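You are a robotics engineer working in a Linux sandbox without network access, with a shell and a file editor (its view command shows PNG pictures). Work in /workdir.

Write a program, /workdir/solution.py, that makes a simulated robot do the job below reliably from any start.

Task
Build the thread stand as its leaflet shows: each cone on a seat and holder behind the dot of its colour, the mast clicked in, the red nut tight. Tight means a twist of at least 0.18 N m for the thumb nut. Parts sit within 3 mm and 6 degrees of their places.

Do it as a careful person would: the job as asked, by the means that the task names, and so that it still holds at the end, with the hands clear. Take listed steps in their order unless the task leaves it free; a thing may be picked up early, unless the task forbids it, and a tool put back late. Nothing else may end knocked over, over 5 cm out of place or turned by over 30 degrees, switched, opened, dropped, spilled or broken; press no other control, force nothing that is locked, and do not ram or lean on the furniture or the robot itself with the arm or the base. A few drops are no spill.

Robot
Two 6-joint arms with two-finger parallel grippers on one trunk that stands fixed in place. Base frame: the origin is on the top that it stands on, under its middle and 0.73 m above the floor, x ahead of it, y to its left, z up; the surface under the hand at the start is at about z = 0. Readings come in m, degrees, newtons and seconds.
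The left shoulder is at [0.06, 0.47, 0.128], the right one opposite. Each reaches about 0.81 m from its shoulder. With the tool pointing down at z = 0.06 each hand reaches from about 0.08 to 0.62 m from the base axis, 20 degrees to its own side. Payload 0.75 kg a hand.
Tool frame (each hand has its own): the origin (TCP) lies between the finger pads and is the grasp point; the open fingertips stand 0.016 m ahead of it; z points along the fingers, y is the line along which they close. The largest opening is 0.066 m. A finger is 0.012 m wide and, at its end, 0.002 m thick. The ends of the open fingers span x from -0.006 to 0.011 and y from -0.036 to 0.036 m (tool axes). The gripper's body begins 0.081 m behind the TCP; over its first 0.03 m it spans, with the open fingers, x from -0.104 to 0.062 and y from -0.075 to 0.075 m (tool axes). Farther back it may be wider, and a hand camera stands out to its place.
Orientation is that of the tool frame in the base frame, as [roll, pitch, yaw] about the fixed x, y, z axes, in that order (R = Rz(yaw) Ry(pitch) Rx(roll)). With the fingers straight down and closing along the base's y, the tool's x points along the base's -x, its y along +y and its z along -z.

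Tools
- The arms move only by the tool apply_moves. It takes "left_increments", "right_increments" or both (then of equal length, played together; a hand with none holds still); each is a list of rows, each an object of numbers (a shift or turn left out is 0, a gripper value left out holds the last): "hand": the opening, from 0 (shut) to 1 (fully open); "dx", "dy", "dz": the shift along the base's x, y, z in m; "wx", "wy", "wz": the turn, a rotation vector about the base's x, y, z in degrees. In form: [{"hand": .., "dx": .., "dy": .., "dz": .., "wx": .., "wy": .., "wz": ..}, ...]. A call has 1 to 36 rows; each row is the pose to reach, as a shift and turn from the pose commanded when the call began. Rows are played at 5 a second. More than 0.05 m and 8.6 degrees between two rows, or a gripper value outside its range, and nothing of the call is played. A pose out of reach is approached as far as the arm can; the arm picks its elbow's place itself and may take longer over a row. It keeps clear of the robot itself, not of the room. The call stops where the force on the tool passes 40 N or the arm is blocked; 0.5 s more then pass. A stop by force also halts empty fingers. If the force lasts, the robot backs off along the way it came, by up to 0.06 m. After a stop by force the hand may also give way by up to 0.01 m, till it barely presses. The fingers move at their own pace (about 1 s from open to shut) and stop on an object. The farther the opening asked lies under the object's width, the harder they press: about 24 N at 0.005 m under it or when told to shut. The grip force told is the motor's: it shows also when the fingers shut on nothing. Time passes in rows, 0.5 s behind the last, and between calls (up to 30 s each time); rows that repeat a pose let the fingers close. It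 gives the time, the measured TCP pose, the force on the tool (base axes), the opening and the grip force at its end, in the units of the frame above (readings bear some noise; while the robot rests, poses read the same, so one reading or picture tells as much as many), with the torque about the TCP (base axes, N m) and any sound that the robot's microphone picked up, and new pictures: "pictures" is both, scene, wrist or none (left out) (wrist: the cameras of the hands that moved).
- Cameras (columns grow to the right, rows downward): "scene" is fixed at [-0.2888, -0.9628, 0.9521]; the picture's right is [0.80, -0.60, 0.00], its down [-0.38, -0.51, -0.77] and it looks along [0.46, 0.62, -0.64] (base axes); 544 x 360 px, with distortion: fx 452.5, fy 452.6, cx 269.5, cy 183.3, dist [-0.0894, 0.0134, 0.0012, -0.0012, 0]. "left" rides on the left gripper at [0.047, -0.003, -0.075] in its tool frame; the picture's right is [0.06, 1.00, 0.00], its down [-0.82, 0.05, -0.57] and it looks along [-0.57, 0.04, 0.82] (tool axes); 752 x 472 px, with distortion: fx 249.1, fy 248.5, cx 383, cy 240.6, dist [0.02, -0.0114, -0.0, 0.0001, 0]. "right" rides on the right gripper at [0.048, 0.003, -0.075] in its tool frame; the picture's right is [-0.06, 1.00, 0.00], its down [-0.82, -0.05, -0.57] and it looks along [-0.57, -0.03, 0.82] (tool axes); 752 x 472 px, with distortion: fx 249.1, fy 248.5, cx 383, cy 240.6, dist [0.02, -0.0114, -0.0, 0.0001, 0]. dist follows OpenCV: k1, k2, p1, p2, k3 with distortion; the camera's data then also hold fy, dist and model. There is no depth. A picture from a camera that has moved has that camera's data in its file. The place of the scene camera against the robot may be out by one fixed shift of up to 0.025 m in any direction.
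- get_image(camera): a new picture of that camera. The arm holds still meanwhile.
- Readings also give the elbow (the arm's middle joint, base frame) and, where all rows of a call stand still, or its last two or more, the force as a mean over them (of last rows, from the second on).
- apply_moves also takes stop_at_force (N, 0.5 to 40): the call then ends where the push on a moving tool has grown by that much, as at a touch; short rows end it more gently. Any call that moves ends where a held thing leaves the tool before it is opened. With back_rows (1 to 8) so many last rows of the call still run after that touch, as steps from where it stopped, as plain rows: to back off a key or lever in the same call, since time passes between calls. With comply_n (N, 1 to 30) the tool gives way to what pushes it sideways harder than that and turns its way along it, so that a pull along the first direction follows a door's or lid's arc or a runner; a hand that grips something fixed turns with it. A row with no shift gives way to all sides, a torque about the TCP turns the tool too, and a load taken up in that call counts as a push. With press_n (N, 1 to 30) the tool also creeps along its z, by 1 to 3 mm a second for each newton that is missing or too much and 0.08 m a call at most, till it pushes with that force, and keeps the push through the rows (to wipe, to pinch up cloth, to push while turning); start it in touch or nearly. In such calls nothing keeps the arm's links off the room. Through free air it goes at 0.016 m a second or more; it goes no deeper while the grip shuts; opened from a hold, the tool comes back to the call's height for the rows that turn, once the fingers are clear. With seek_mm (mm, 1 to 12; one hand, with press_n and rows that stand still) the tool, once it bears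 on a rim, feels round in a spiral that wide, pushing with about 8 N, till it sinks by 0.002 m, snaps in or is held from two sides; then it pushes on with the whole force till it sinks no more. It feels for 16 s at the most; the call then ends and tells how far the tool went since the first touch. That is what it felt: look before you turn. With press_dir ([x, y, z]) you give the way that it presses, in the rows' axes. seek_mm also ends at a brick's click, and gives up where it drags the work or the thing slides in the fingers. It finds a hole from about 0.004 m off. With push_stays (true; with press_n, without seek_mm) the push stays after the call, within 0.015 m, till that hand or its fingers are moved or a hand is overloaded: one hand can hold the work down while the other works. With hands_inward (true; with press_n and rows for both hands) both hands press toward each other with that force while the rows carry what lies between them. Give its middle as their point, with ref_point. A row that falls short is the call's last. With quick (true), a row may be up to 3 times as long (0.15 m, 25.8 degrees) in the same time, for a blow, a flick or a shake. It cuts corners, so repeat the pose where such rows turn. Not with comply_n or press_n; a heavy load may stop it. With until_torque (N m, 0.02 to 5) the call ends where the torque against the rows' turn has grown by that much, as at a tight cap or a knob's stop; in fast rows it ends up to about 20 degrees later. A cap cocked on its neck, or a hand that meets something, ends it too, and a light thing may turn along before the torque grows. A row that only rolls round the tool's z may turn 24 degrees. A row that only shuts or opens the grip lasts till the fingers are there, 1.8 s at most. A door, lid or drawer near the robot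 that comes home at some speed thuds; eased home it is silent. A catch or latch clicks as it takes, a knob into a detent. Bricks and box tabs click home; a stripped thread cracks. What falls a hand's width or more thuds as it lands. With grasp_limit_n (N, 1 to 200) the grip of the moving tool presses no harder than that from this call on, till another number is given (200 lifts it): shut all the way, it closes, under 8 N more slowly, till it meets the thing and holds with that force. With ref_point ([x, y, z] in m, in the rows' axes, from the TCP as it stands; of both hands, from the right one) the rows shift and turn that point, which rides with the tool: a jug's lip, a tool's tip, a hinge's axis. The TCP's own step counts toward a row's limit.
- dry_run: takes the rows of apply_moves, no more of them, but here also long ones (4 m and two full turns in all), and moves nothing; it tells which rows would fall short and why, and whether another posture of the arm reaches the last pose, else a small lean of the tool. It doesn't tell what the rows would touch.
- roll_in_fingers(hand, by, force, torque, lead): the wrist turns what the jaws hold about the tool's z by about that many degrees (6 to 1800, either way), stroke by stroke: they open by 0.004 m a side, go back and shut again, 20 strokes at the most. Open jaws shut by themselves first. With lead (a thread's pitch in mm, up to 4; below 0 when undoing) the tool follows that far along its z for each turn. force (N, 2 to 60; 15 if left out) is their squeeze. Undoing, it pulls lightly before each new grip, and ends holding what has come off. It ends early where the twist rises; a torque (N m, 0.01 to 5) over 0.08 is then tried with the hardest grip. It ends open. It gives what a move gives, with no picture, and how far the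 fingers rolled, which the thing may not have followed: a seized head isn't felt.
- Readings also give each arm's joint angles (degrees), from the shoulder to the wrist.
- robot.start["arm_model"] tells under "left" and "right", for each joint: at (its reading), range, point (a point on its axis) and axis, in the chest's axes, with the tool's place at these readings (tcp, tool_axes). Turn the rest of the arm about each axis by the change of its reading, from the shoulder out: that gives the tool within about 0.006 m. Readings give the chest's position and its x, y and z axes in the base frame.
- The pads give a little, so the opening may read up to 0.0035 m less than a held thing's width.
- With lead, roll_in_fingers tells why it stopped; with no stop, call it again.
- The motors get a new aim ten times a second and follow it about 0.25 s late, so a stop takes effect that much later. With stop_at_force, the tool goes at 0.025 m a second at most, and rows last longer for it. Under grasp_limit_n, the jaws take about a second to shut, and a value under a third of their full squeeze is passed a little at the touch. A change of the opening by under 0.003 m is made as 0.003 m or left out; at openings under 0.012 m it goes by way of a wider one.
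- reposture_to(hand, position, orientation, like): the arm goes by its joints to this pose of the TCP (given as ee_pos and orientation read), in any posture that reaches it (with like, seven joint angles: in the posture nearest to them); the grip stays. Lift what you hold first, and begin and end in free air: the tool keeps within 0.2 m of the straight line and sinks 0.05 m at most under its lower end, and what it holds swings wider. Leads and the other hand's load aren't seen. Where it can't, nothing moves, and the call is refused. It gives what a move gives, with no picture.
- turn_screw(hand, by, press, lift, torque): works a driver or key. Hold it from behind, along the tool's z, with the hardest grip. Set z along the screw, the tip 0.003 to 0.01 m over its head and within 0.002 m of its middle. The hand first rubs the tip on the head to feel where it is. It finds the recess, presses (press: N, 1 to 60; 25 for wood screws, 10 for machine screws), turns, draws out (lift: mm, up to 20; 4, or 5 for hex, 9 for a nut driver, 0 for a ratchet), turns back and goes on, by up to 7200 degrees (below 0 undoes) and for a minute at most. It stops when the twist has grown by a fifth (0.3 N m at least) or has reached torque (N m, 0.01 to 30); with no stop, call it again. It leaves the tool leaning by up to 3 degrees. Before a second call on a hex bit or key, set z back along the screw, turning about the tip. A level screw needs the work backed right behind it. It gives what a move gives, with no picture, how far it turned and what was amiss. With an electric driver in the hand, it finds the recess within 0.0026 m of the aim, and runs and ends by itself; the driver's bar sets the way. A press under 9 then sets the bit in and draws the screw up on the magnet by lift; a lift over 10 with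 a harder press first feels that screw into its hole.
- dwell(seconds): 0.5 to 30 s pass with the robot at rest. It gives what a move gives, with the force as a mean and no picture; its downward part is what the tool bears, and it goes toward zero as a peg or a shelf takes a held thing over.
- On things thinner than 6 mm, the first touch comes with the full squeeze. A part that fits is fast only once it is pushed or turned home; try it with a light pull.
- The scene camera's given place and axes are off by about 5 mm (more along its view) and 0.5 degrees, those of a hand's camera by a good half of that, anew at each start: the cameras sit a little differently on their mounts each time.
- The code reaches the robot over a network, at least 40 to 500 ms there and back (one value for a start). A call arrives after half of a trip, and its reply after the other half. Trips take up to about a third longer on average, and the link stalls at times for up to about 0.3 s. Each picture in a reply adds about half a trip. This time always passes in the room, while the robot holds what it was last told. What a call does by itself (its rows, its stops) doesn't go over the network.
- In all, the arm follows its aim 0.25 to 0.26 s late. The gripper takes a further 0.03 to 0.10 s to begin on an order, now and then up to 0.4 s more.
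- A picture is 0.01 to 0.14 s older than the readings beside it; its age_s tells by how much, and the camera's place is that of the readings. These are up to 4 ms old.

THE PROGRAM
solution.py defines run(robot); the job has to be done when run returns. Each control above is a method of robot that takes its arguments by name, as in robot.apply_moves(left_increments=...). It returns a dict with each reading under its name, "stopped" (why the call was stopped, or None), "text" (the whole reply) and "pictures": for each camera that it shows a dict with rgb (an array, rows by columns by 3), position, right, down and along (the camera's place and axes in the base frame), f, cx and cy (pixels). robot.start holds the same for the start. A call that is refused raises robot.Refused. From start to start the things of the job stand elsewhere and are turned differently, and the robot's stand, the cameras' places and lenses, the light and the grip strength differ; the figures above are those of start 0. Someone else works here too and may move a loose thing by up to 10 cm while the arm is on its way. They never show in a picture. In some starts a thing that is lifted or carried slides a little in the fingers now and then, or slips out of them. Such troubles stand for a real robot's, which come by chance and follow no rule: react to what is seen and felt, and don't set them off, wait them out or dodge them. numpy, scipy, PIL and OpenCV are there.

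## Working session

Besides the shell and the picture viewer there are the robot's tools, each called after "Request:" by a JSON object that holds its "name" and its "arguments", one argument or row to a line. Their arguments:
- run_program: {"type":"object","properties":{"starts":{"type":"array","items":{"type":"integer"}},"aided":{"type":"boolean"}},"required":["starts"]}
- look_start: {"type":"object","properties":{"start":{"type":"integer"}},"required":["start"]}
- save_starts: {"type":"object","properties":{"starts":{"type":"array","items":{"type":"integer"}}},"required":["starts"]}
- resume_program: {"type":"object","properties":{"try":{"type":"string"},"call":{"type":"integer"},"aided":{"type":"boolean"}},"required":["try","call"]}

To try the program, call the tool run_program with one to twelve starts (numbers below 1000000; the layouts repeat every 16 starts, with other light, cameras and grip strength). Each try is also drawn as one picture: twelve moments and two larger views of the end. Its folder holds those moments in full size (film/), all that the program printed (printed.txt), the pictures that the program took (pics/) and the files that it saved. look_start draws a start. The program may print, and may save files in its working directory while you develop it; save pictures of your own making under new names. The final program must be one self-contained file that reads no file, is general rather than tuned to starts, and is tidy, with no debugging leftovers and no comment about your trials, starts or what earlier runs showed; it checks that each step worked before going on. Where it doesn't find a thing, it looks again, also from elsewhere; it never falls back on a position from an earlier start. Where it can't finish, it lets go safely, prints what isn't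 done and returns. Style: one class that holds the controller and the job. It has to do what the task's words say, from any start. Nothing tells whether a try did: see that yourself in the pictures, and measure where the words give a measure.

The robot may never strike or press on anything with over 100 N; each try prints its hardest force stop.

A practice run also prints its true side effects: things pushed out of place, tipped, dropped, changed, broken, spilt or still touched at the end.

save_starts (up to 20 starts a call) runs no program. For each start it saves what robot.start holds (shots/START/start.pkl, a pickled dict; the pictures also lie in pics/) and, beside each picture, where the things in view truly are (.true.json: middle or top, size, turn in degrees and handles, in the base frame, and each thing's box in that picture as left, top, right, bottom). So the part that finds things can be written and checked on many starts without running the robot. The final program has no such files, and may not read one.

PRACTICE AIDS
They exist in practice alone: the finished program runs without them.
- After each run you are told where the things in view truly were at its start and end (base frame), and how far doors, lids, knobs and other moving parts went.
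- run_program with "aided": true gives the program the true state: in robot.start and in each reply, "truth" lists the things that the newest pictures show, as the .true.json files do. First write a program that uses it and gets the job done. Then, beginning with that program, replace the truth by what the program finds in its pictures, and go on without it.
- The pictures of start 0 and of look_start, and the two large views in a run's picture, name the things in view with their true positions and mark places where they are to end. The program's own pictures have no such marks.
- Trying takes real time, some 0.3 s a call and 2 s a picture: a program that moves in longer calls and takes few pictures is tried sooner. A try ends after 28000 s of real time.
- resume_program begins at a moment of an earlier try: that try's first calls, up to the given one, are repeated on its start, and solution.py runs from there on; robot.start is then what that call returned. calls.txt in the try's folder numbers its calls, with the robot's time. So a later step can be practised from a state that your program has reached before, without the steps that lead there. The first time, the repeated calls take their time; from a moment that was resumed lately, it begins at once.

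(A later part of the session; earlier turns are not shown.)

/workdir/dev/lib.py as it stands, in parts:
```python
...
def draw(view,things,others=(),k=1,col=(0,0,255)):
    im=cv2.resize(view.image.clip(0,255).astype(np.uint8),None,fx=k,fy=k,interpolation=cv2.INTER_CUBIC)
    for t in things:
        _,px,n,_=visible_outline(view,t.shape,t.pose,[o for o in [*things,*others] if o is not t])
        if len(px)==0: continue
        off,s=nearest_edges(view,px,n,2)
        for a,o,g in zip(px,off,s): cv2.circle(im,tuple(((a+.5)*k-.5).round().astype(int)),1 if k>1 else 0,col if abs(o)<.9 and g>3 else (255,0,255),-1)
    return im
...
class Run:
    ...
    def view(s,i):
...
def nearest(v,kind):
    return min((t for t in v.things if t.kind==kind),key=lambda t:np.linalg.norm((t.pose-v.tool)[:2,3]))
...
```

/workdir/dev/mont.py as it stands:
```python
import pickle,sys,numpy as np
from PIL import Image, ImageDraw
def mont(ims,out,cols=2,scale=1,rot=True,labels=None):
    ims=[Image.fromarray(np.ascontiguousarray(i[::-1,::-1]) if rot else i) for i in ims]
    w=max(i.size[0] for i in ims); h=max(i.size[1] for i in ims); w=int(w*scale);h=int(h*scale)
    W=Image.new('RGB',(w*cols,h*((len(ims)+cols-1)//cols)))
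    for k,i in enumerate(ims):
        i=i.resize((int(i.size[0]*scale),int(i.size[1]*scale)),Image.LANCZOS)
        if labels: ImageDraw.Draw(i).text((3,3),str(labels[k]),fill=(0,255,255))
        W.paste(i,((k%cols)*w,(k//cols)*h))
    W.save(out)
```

```bash
cd /workdir && cat dev/summ.py dev/lib.py dev/ed.py; grep -v -E "locate|in hand|align|mouth|lowered|at grasp|width|plate \[" runs/021_start11/dbg.txt | cut -c1-170
```

```text
"one-screen summary of runs"
import sys,glob,re,numpy as np
for d in sorted(sum((glob.glob(f'/workdir/runs/{a}*') for a in sys.argv[1:]),[]),key=lambda d:(d.split('/')[-1][:3],int(d.split('start')[1]))):
    L=open(d+'/dbg.txt').read().split('\n'); out=[]
    nums=lambda l:np.array([float(x) for x in l.split('[')[2].split(']')[0].split()])
    for l in L:
        w=l.split()
        if len(w)<3 or not l.startswith('['): continue
        k=w[2]; at=w[0][1:]
        if k=='PLAN': cur=w[3]; out.append(f"{w[3][:2]}{'L' if 'left' in l else ''}{w[-3] if w[-3]!='0' else ''}{'>t' if w[-1]=='table' else ''}")
        elif k in('STOP',): out.append(f"<{at} {l.split('hand): ')[-1][:42] if 'hand)' in l else l[14:70]}>")
        elif k=='SETBACK': out.append(f"<{at} SB {' '.join(w[3:])}>")
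        elif k=='again': out.append(f"<{at} again {' '.join(w[3:])}>")
        elif k=='BLOCKED': out.append(f"<{at} blocked {w[3]}>")
        elif k=='in' and (np.abs(nums(l)[:3]).max()>2.5 or np.abs(nums(l)[3:]).max()>3 or float(w[4])<.5): out.append(f"<{at} hand {w[4]} {nums(l).round().astype(int)}>")
        elif k=='placed' and (float(w[3])<.55 or np.abs(nums(l)[:3]).max()>2.5): out.append(f"<{at} placed {w[3]} {nums(l).round().astype(int)}>")
        elif k=='at' and np.abs(nums(l)[:3]).max()>2.6: out.append(f"<{at} grasp {nums(l)[:3].round().astype(int)}>")
        elif k=='plate' and w[3]=='None': out.append('np')
        elif k=='press' and w[3]!='15': out.append(f'<press {w[3]}>')
        elif k=='TIGHT': out.append('TIGHT '+w[3])
        elif k=='route' and w[-1]=='None': out.append('nr')
        elif k=='fallen': out.append(f"<{at} F {w[3]} {nums(l).round().astype(int) if l.count('[')>1 else ''}>")
        elif k=='DROP': out.append(f'<{at} DROP {w[5]}/{w[7]}>')
        elif k=='UNFINISHED': out.append(' '.join(w[2:]))
        elif k=='Traceback': out.append('EXC '+[x for x in L if x][-1])
    print(d.split('/')[-1],' '.join(out),'\n')
"""offline helpers: load the build, logs"""
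import sys,pickle,glob,time,os
sys.path[:0]=['/workdir','/workdir/dev']
import build as B
from build import *
from mont import mont
np.set_printoptions(precision=2,suppress=True,linewidth=190)
B.dbg=lambda *a:None
def fat(r): return dict(r,pictures={k:dict(p,rgb=cv2.imdecode(p['rgb'],1)) for k,p in r['pictures'].items()})
def load(run): return pickle.load(open(glob.glob(f'/workdir/runs/{run}*/log.pkl')[0],'rb'))
class One:
    "a robot that answers with a given reply"
    def __init__(s,start): s.start=start; s.reply=start
    def apply_moves(s,**k): return s.reply
def draw(view,things,others=(),k=1,col=(0,0,255)):
    im=cv2.resize(view.image.clip(0,255).astype(np.uint8),None,fx=k,fy=k,interpolation=cv2.INTER_CUBIC)
    for t in things:
        _,px,n,_=visible_outline(view,t.shape,t.pose,[o for o in [*things,*others] if o is not t])
        if len(px)==0: continue
        off,s=nearest_edges(view,px,n,2)
        for a,o,g in zip(px,off,s): cv2.circle(im,tuple(((a+.5)*k-.5).round().astype(int)),1 if k>1 else 0,col if abs(o)<.9 and g>3 else (255,0,255),-1)
    return im
class Replay:
    "answers with the logged replies, in order"
    Refused=type('Refused',(Exception,),{})
    def __init__(s,calls): s.calls=calls; s.start=fat(calls[0][2]); s.i=0
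    def __getattr__(s,name):
        def f(**kw):
            s.i+=1
            if s.i>=len(s.calls): raise StopIteration
            return fat(s.calls[s.i][2])
        return f
KIND={'cone seat':'seat','cone holder':'holder','overlock thread cone':'cone','square mast':'mast','thread guide bar':'bar','brass collar':'collar','thumb nut':'nut'}
def truth_of(calls):
    T={}
    for n,k,r in calls:
        for t in r.get('truth') or []:
            if t['name'] in KIND and not any(u['name']==t['name'] and np.linalg.norm(np.subtract(u['centre'],t['centre']))<.01 for u in T.values()): T[len(T)]=t
    return list(T.values())
def views_of(calls,upto=999):
    "all pictures of a log as views, calibrated on the plate"
    rb=One(fat(calls[0][2])); b=ThreadStandBuilder(rb); V=[]
    for i,(n,k,r) in enumerate(calls[1:upto],1):
        for h in r['pictures']:
            rb.reply=fat(r); V.append(b.look(b.arms[h])); V[-1].i=i
    for v in V:
        d=find_dots(b.place_view(v))
        if d:
            if b.plate is None: b.plate=thing('plate',d[0])
            if b.sight_plate(v,d[0]) is not None: b.calibrate()
    return b,[b.place_view(v) for v in V]
def crop(view,things,others=(),k=4,size=(94,118),at=None):
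    im=draw(view,things,others,k); c=project(view,apply(things[0].pose,things[0].shape.middle if at is None else np.array(at)))[0]
    r,cc=int(np.clip(c[1]-size[1]/2,0,472-size[1])),int(np.clip(c[0]-size[0]/2,0,752-size[0]))
    return im[r*k:(r+size[1])*k,cc*k:(cc+size[0])*k]
def tune(build,params,obs,steps=(1,.4),spread=(9,9,.6,.3,.3,9)):
    "coordinate descent on shape parameters; obs: (view,pose)"
    def score(p):
        sh=build(p); tot=0
        for k,(v,pose) in enumerate(obs):
            f=fit_outline([v],[Record(shape=sh,pose=pose)],spread_of(*spread),None,(),(3,2))
            _,px,n,_=visible_outline(v,sh,f.pose,())
            if len(px)<10: continue
            off,s=nearest_edges(v,px,n,2); tot+=np.mean((s/10).clip(0,1)*np.exp(-.5*(off/.6)**2))
        return tot/len(obs)
    best=score(params)
    for st in steps:
        for k in params:
            for sg in (1,-1):
                while True:
                    p=dict(params); p[k]=round(p[k]+sg*st,2); sc=score(p)
                    if sc<=best: break
                    best,params=sc,p
        print(round(best,3),params)
    return params
class Run:
    "a logged run: view(i) gives the view of call i with the world as the program then had it"
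    def __init__(s,run):
        s.dir=glob.glob(f'/workdir/runs/{run}*')[0]; s.calls=load(run); s.looks=pickle.load(open(s.dir+'/looks.pkl','rb'))
        st=s.calls[0][2]
        if len(st['pictures'])<2: st=dict(st,pictures={**load('011_start3')[0][2]['pictures'],**st['pictures']})
        s.rb=One(fat(st)); s.b=ThreadStandBuilder(s.rb)
    def view(s,i):
        L=s.looks[i]; b=s.b; arm=b.arms[L['side']]; arm.mount,arm.errors=L['mount'],L['errors']; arm.finger_views=[0]*9
        s.rb.reply=fat(s.calls[i][2]); T=[]
        if 'lens' in L: arm.focal,arm.centre=L['lens'][:2]; K=np.array([[arm.focal[0],0,arm.centre[0]],[0,arm.focal[1],arm.centre[1]],[0,0,1]]); arm.straighten=cv2.initUndistortRectifyMap(K,np.array(s.rb.reply['pictures'][L['side']]['dist'],float),None,K,(752,472),cv2.CV_32FC2)[0]
        for k,p,c,pl in L['things']: T.append(thing(k.replace('next kit','other kits'),p,c)); T[-1].placed=pl
        one=lambda k:next((t for t in T if t.kind==k),None)
        b.plate,b.leaflet,b.block=one('plate'),one('leaflet'),one('block'); b.parts=[t for t in T if t.colour or t.kind=='mast']; b.fixtures=[t for t in T if not t.colour and t.kind not in('plate','leaflet','block','mast')]
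        for a in b.arms.values(): a.held=None
        v=b.look(arm); v.i=i
        if L['held']: arm.held=Record(part=thing(L['held'][0],v.tool@L['held'][1],L['held'][2]),pose=L['held'][1])
        v.held=arm.held; v.things=T
        return v
def nearest(v,kind):
    return min((t for t in v.things if t.kind==kind),key=lambda t:np.linalg.norm((t.pose-v.tool)[:2,3]))
def zoom(view,things,others=(),k=2,size=(250,236),at=None):
    im=draw(view,things,others,k); c=project(view,apply(things[0].pose,things[0].shape.middle if at is None else np.array(at)))[0]
    r,cc=int(np.clip(c[1]-size[1]/2,0,472-size[1])),int(np.clip(c[0]-size[0]/2,0,752-size[0]))
    return im[r*k:(r+size[1])*k,cc*k:(cc+size[0])*k]
class _U(pickle.Unpickler):
    def find_class(s,m,n):
        return getattr(B,n) if m in('<run_path>','solution','__main__') else super().find_class(m,n)
def state(path):
    b=ThreadStandBuilder.__new__(ThreadStandBuilder); b.__dict__.update(_U(open('/workdir/runs/'+path,'rb')).load())
    for x in b.obstacles(): x.shape=SHAPES[x.kind]; x.failures=[]
    b.clicked=False; b.current=None
    for k,x in enumerate(b.sites): x.rank=k
    return b
def sub(f,a,b,n=1):
    f='/workdir/'+f; s=open(f).read(); assert s.count(a)>=1,(f,a); open(f,'w').write(s.replace(a,b,n))
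def between(f,a,b,new):
    f='/workdir/'+f; s=open(f).read(); i=s.index(a); j=s.index(b,i) if b else len(s); open(f,'w').write(s[:i]+new+s[j:])
HD,G,S,V,A,E,F,P,H=('src/%s.py'%n for n in '00_head 10_geo 20_shapes 30_vision 40_arm 50_see 55_find 60_plan 70_handle'.split())
[28 57s] survey 10.3s [359.29 -80.83] [90. 75.] [ 1.26 -0.82  0.06 -2.73  1.14  2.22  0.05 -0.01  0.35] [ 0.91  0.01 -0.03 -2.01 -0.18  0.04 -0.01 -0.02  0.04]
[28 57s] PLAN seat [270.22 278.28] left 0 3.5 seat
[36 77s] DROP at row 2 of 17
[38 81s] SETBACK the seat slipped out of the fingers
[40 83s] again 0.8 [ -8.85  34.45 -63.55]
[40 83s] PLAN seat [277.26 259.67] left 10 3.84 seat
[59 111s] placed 0.88 [-0.21  1.    0.41 -0.    0.    0.  ]
[59 111s] PLAN seat [446.79 259.45] left 10 3.4 seat
[68 125s] DROP at row 17 of 22
[70 132s] SETBACK the seat slipped out of the fingers
[73 140s] again 0.54 [  70.81    7.99 -106.41]
[75 144s] again 0.23 [  69.59   12.37 -107.7 ]
[75 144s] fallen 0.53 [358.41  53.57  20.24   0.42]
[75 144s] PLAN seat [358.41  53.57] left -12 4.39 seat
[96 185s] placed 0.9 [-0.33 -0.24  0.52 -0.01  0.01 -0.01]
[96 185s] PLAN seat [370.65 162.18] left 30 7.03 seat
[106 203s] wide 0.56 0.94
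[106 203s] DROP at row 3 of 23
[108 208s] SETBACK the seat slipped out of the fingers
[110 212s] again 1.0 [ -2.14  18.66 -72.24]
[110 212s] PLAN seat [378.03 157.82] left 40 8.38 seat
[129 250s] placed 0.64 [ 0.35  0.29 -0.52 -0.03 -0.03 -0.04]
[129 250s] PLAN seat [260.7   94.19] right 20 4.07 seat
[146 285s] placed 0.86 [-0.27  0.09 -0.42  0.02 -0.   -0.01]
[146 285s] PLAN holder [287.45 184.25] left 0 0.13 holder
[155 301s] DROP at row 3 of 13
[157 304s] SETBACK the holder slipped out of the fingers
[159 308s] again 0.29 [127.72 -62.91 -91.84]
[161 312s] again 0.35 [-165.85  -38.15  -92.29]
[161 312s] fallen 0.47 [158.66 111.81  15.31 100.43]
[163 317s] again 0.26 [125.13 -71.58 -92.28]
[163 317s] fallen 0.8 [241.53 -28.73  18.13   0.19]
[163 317s] PLAN holder [241.53 -28.73] left 10 1.15 holder
[165 323s] again 0.26 [ 50.52 -73.13  -1.17]
[184 349s] placed 0.76 [ -0.4   -0.22 -10.52   0.    -0.01  -0.01]
[186 352s] placed 0.66 [ 0.29  0.35 -7.67 -0.03  0.    0.  ]
[188 356s] placed 0.65 [ 0.24  0.43 -5.81 -0.01 -0.03 -0.03]
[188 356s] PLAN holder [154.19 159.8 ] left 10 0.33 holder
[198 370s] DROP at row 4 of 20
[200 374s] SETBACK the holder slipped out of the fingers
[202 377s] again 0.9 [-10.27  27.48 -69.54]
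[202 377s] PLAN holder [224.19 113.92] right 20 0.46 holder
[224 412s] placed 0.72 [ 0.31  0.04  0.06  0.05  0.07 -0.02]
[224 412s] PLAN holder [184.68  31.69] right 0 0.23 holder
[233 426s] DROP at row 11 of 18
[235 431s] SETBACK the holder slipped out of the fingers
[237 434s] again 0.4 [ 103.86  115.42 -115.01]
[239 437s] again 0.32 [ -18.38  -39.4  -114.82]
[239 437s] fallen 0.77 [357.84 -30.33  40.81   0.3 ]
[239 437s] PLAN holder [357.84 -30.33] right 10 1.11 holder
[257 468s] placed 0.77 [-0.55 -0.13  2.75 -0.04  0.05 -0.03]
[257 468s] PLAN holder [239.78 -29.3 ] right 0 0.12 holder
[259 472s] SETBACK the holder is not where it was
[261 475s] again 0.38 [-83.53 135.61  -1.  ]
[263 479s] again 0.32 [  31.26 -114.07   -1.38]
[263 479s] fallen 0.68 [ 279.2  -148.39   14.71   94.18]
[263 479s] PLAN holder [ 296.37 -152.05] right -45 3.8 holder
[272 498s] DROP at row 27 of 36
[274 507s] SETBACK the holder slipped out of the fingers
[276 511s] again 0.33 [-121.04   17.36  -99.43]
[278 514s] again 0.29 [104.64 109.69 -99.08]
[278 514s] fallen 0.82 [ 208.92 -157.85   15.16   94.59]
[278 514s] PLAN holder [ 191.43 -156.52] right 90 7.43 table
[295 555s] placed 0.82 [-5.17  1.38  1.56 -0.06 -0.   -1.57]
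[295 555s] PLAN holder [ 217.48 -100.29] right 70 4.88 holder
[306 574s] plate None
[308 576s] plate None
[315 586s] placed 0.66 [ 0.14 -0.12  0.28 -0.05 -0.03 -0.03]
[315 586s] PLAN cone [ 277.82 -441.21] right 20 0.47 cone
[324 601s] DROP at row 8 of 31
[326 605s] SETBACK the cone slipped out of the fingers
[328 607s] again 0.62 [ -4.71   4.6  -88.46]
[330 610s] again 0.46 [ -6.1    6.1  -89.97]
[330 610s] fallen 0.72 [ 271.98 -432.84   52.67    5.04]
[330 610s] PLAN cone [ 268.94 -429.45] right 30 0.7 cone
[341 634s] plate None
[348 644s] plate None
[348 644s] placed 0.54 [ 0.61  1.49 -2.37 -0.06  0.08  0.  ]
[348 644s] PLAN cone [ 494.22 -436.59] right 10 0.06 cone
[357 660s] DROP at row 3 of 28
[359 664s] SETBACK the cone slipped out of the fingers
[361 667s] again 0.82 [  3.89 -40.02 -65.66]
[361 667s] PLAN cone [ 494.87 -390.48] right 20 0.25 cone
[380 699s] placed 0.9 [-1.48 -0.42  0.13  0.48  0.05  0.07]
[380 699s] PLAN cone [ 296.76 -356.32] right 0 0.0 cone
[389 713s] DROP at row 3 of 16
[391 718s] SETBACK the cone slipped out of the fingers
[393 720s] again 0.43 [-13.18 -28.65 -94.56]
[395 725s] again 0.73 [ -4.15 -28.26 -92.66]
[395 725s] fallen 0.79 [ 310.4  -316.57   51.54    1.04]
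[395 725s] PLAN cone [ 310.4  -316.57] right 10 0.06 cone
[414 759s] placed 0.86 [-0.33 -0.25  0.7   0.17  0.08  0.03]
[414 759s] PLAN cone [ 384.23 -348.76] right 0 0.0 cone
[423 772s] DROP at row 5 of 11
[425 776s] SETBACK the cone slipped out of the fingers
[427 780s] again 0.19 [  -2.13  -52.13 -102.38]
[429 784s] again 0.25 [   0.34  -86.42 -101.77]
[429 784s] fallen 0.7 [ 367.65 -353.65   24.01   93.27]
[429 784s] PLAN cone [ 366.31 -301.95] right 50 2.27 cone
[440 810s] wide 0.55 0.55
[440 810s] plate None
[446 820s] plate None
[446 820s] placed 0.51 [ 0.78 -0.11 -0.3   0.03  0.09 -0.  ]
[446 820s] PLAN mast [ 191.43 -315.96] right 0 0.06 mast
[455 834s] wide 0.54 0.66
[455 834s] foot [-1.5  0.   3.1  3.9] [40.64 45.83 13.44  8.21] 1.6432449
[455 834s] DROP at row 12 of 21
[457 840s] SETBACK the mast slipped out of the fingers
[459 843s] again 0.32 [ -21.32   83.14 -109.52]
[461 847s] again 0.43 [ -79.82 -200.28 -108.69]
[461 847s] fallen 0.82 [254.86 -30.38   8.25  90.38]
[461 847s] PLAN mast [ 254.7  -112.62] left 50 4.8 mast
[471 871s] wide 0.15 0.76
[471 871s] foot [] [] 0.0
[474 882s] foot [] [] 0.0
[474 882s] plate None
[476 884s] foot [] [] 0.0
[476 884s] plate None
[478 886s] foot [] [] 0.0
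[478 886s] plate None
[483 894s] BLOCKED 24
[486 897s] foot [] [] 0.0
[486 897s] plate None
[488 899s] foot [] [] 0.0
[488 899s] plate None
[492 906s] BLOCKED 24
[495 909s] foot [] [] 0.0
[495 909s] plate None
[498 914s] BLOCKED 27
[501 917s] foot [] [] 0.0
[501 917s] plate None
[504 922s] BLOCKED 27
[507 925s] wide 0.54 0.87
[507 925s] foot [] [] 0.0
[507 925s] plate None
[509 928s] foot [] [] 0.0
[509 928s] plate None
[515 937s] BLOCKED 24
[518 940s] foot [] [] 0.0
[518 940s] plate None
[520 942s] foot [] [] 0.0
[520 942s] plate None
[525 949s] BLOCKED 26
[526 950s] SETBACK the mast does not go in
[526 950s] UNFINISHED there is no room to put the mast down
```

View /workdir/runs/021_start11/film.png

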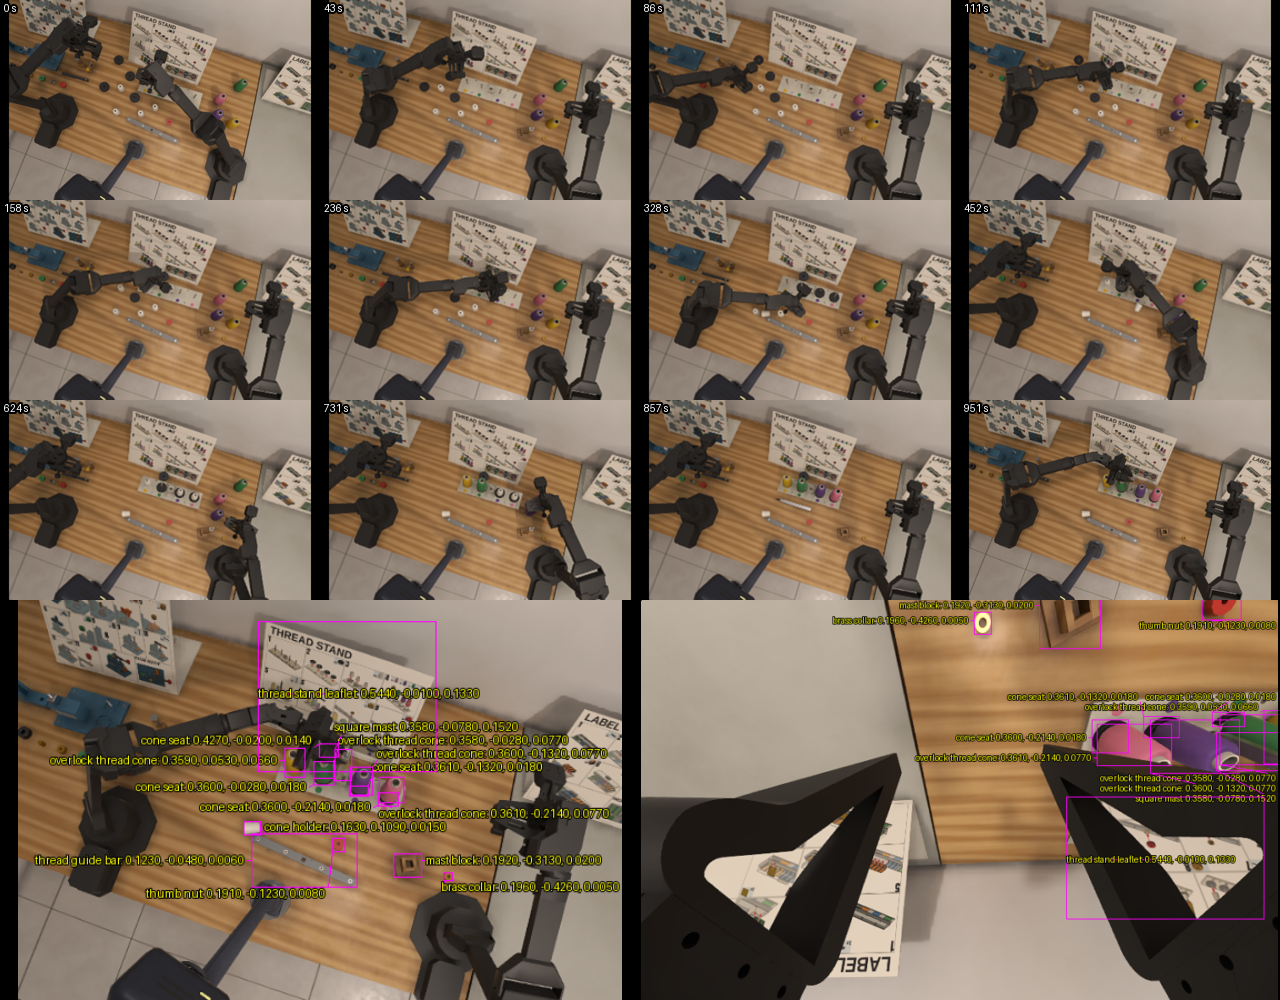

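```bash
cd /workdir && grep -v -E "in hand|align|mouth|lowered|at grasp|width|plate \[" runs/021_start12/dbg.txt | cut -c1-170 | sed -n '1,200p' | grep -v "locate.* \(0\.[7-9]\|1\.0\)"; grep -A12 "^\[471" runs/021_start11/dbg.txt | head -30; cat > /tmp/a.py <<'E'
from lib import *
R=Run('021_start11'); ims=[]
for i in sorted(R.looks):
    if 462<=i<=478:
        v=R.view(i); t=v.held.part if v.held else nearest(v,'mast'); print(i,end=' ')
        ims.append(draw(v,[t]))
cv2.imwrite('/tmp/o.png',np.vstack([np.hstack(ims[k:k+2]) for k in (0,2)])[...,::-1])
E
cd dev && python3 /tmp/a.py 2>&1 || PYTHONPATH=/workdir/dev python3 /tmp/a.py
```

```text
[28 63s] survey 5.9s [ 408.76 -132.91] [114.  20.] [ 0.43 -0.54  0.62 -1.84 -0.75  2.48 -0.03 -0.    0.13] [-0.54 -0.01 -0.3   0.33  1.34 -1.41 -0.03 -0.03  0.65]
[28 63s] PLAN seat [464.19 223.24] left 10 3.66 seat
[36 80s] DROP at row 16 of 17
[38 87s] SETBACK the seat slipped out of the fingers
[42 94s] again 0.62 [ 47.43  91.64 -88.36]
[42 94s] fallen 0.89 [334.69  89.12   7.58   1.79]
[42 94s] PLAN seat [334.69  89.12] left 20 4.36 seat
[44 100s] locate seat 0.63 [-0.26  1.43 -1.24 -0.08  0.09 -0.  ]
[44 100s] again 0.51 [133.69   5.36  -2.58]
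[46 103s] locate seat 0.61 [-0.03 -0.02 -0.08 -0.11  0.02  0.01]
[46 103s] again 0.48 [135.2    3.43  -1.03]
[60 127s] placed 0.88 [ 0.23 -0.46  0.21  0.02  0.02 -0.  ]
[60 127s] PLAN seat [361.94 200.87] left 30 6.06 seat
[68 144s] DROP at row 7 of 19
[70 149s] SETBACK the seat slipped out of the fingers
[72 152s] again 0.52 [  55.3    22.15 -129.95]
[74 156s] again 0.33 [  58.34   17.2  -130.82]
[74 156s] fallen 0.88 [400.65 103.26  17.65   2.56]
[74 156s] PLAN seat [400.65 103.26] left 40 6.92 seat
[76 165s] locate seat 0.64 [-2.03  0.24  2.28  0.51 -0.3  -0.04]
[76 165s] again 0.36 [ 73.   -12.19 -12.72]
[78 168s] locate seat 0.68 [-0.44 -0.01 -0.5   0.1  -0.1  -0.07]
[83 175s] wide 0.43 0.74
[93 196s] placed 0.9 [ 0.13  0.73 -0.23 -0.05  0.02 -0.  ]
[93 196s] PLAN seat [410.21  94.76] left 20 4.38 table
[101 211s] DROP at row 12 of 24
[103 218s] SETBACK the seat slipped out of the fingers
[106 228s] again 0.82 [ 60.77  32.9  -87.55]
[106 228s] PLAN seat [271.27  28.96] right 0 3.93 seat
[123 261s] placed 0.75 [ 0.35  0.22 -0.01  0.01 -0.    0.  ]
[123 261s] PLAN seat [333.63  89.1 ] right 20 4.85 seat
[125 267s] locate seat 0.02 [-1.76  0.13  1.62  0.01  0.02 -0.  ]
[125 267s] again 0.9 [140.63   7.4   -1.71]
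[125 267s] SETBACK the seat is not where it was
[125 267s] PLAN seat [474.26  96.5 ] left 20 3.82 table
[147 312s] placed 0.93 [-1.5  -0.38 -1.38 -0.    0.02 -0.  ]
[147 312s] PLAN seat [ 228.91 -132.6 ] right 0 3.55 seat
[168 352s] placed 0.82 [-0.31 -0.11 -0.34  0.01 -0.    0.  ]
[168 352s] PLAN holder [172.3  129.96] left 10 0.37 holder
[177 370s] DROP at row 9 of 20
[179 375s] SETBACK the holder slipped out of the fingers
[181 380s] again 0.36 [ -34.16   -4.25 -100.49]
[183 384s] again 0.37 [ -33.54   -0.61 -100.53]
[183 384s] fallen 0.85 [303.27  -5.3   19.05   2.24]
[183 384s] PLAN holder [303.27  -5.3 ] right 20 1.22 holder
[203 424s] placed 0.7 [-0.51 -1.01  1.33  0.01  0.08 -0.03]
[203 424s] PLAN holder [300.9   -5.32] right 0 0.17 holder
[205 428s] locate holder 0.01 [-0.91 -0.64  0.05  0.02  0.02  0.  ]
[205 428s] again 0.27 [18.98 98.46  0.01]
[205 428s] SETBACK the holder is not where it was
[207 432s] again 0.27 [ 3.8  89.52 -0.  ]
[209 435s] again 0.4 [ 8.54 91.72  0.02]
[209 435s] fallen 0.84 [316.79  92.74  15.42  97.39]
[209 435s] PLAN holder [333.35  87.22] left 50 3.59 holder
[220 464s] DROP at row 13 of 36
[222 470s] SETBACK the holder slipped out of the fingers
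[224 475s] again 0.46 [-92.07 -62.03 -84.08]
[226 479s] again 0.26 [ -81.08 -120.86  -84.26]
[226 479s] fallen 0.85 [407.96   2.46  43.75   0.3 ]
[226 479s] PLAN holder [407.96   2.46] right 10 1.07 holder
[250 524s] placed 0.83 [-0.49 -0.66  0.75  0.06  0.08 -0.03]
[250 524s] PLAN holder [240.41 -20.23] right 0 0.15 holder
[259 539s] STOP apply_moves stopped in row 2 (right hand): the force on the tool passed its limit at 44 N (the readings are from after the stop); the commanded pose is no
[263 545s] DROP at row 10 of 18
[265 550s] SETBACK the holder slipped out of the fingers
[267 554s] again 0.51 [ -61.28   36.84 -105.29]
[269 560s] again 0.87 [ -85.92    1.93 -103.67]
[269 560s] PLAN holder [273.45 -99.03] right 10 0.74 holder
[289 595s] placed 0.7 [-0.33 -0.2   3.68 -0.05  0.05 -0.02]
[289 595s] PLAN holder [286.25 -84.83] right 0 0.12 holder
[291 600s] locate holder 0.1 [ 3.45 -0.42  5.15 -0.09 -0.13  0.04]
[291 600s] again 0.33 [11.47 22.91 -0.79]
[291 600s] SETBACK the holder is not where it was
[293 603s] again 0.4 [-20.11  51.55  -1.29]
[295 607s] again 0.35 [169.91  -2.52  -1.13]
[295 607s] fallen 0.85 [262.59 -39.61  16.18  98.63]
[295 607s] PLAN holder [254.66 -55.1 ] left 50 3.04 table
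[303 628s] STOP apply_moves stopped in row 3 (left hand): the force on the tool passed its limit at 40 N (the readings are from after the stop); the commanded pose is now
[309 636s] wide 0.39 0.78
[309 636s] DROP at row 4 of 36
[311 641s] SETBACK the holder slipped out of the fingers
[314 650s] again 0.38 [ 87.41 -31.92 -61.5 ]
[316 656s] again 0.6 [ 24.83   6.98 -63.1 ]
[316 656s] fallen 0.77 [270.12 -43.02  15.26  95.58]
[316 656s] PLAN holder [255.34 -52.43] right 90 6.9 table
[336 702s] placed 0.81 [ 0.47 -1.55  1.34  0.    0.02  0.7 ]
[336 702s] PLAN holder [ 210.19 -110.93] right -45 3.65 holder
[340 712s] locate holder 0.68 [ 0.1   0.5  -0.41 -0.01 -0.25 -0.21]
[356 743s] placed 0.9 [ 0.28  0.52  1.8   0.01 -0.01  0.01]
[356 743s] PLAN collar [ 478.69 -194.25] right 0 4.06 table
[365 760s] wide 0.46 0.7
[365 760s] DROP at row 10 of 28
[367 766s] SETBACK the collar slipped out of the fingers
[371 773s] fallen 0.2 [ 275.12 -299.68   10.97   49.82]
[373 777s] fallen 0.27 [370.89  -9.36  20.12  31.42]
[375 783s] fallen 0.43 [ 422.89 -147.53   24.92   56.59]
[378 794s] again 0.44 [ 58.69 -37.53 -93.7 ]
[378 794s] fallen 0.33 [ 436.14 -159.58   21.21   18.53]
[380 798s] again 0.51 [ 57.66 -38.13 -93.66]
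[380 798s] fallen 0.76 [ 440.36 -162.83   16.7    29.65]
[380 798s] UNFINISHED there is no way to take the collar to its place
[471 871s] wide 0.15 0.76
[471 871s] in hand 0.76 107 [ 2.81  3.31 -2.62 -1.16 -3.97 -0.29]
[471 871s] foot [] [] 0.0
[474 882s] in hand 0.84 107 [ 0.25 -0.01 -0.07  0.11  0.03  0.12]
[474 882s] foot [] [] 0.0
[474 882s] plate None
[474 882s] align [-0.28 -1.84  5.15 -0.51 -0.1   0.03]
[476 884s] in hand 0.88 107 [ 0.05 -0.02 -0.06  0.07  0.02  0.11]
[476 884s] foot [] [] 0.0
[476 884s] plate None
[476 884s] align [ 0.25  1.48 -5.16  0.29  0.09  0.36]
[478 886s] in hand 0.83 107 [ 0.07  0.04 -0.08  0.06  0.04  0.02]
[478 886s] foot [] [] 0.0
[478 886s] plate None
[478 886s] align [-0.49 -0.1   0.79  0.04  0.08  0.08]
Traceback (most recent call last):
  File "/tmp/a.py", line 1, in <module>
    from lib import *
ModuleNotFoundError: No module named 'lib'Traceback (most recent call last):
  File "/tmp/a.py", line 1, in <module>
    from lib import *
  File "/workdir/dev/lib.py", line 4, in <module>
    import build as B
  File "/workdir/build.py", line 9, in <module>
    import cv2
ModuleNotFoundError: No module named 'cv2'
```

View /tmp/o.png

```text
The path /tmp/o.png does not exist. Please provide a valid path.
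```

```bash
cd /workdir && echo $PYTHONPATH; cat > dev/x <<'E'
#!/bin/bash
# run stdin as python with the dev helpers
cd /workdir/dev; python3 -c "import sys; exec('from lib import *\n'+sys.stdin.read())"
E
chmod +x dev/x; tail -n +2 /tmp/a.py | dev/x
```

```text
464 466 471 474 476 478 
```

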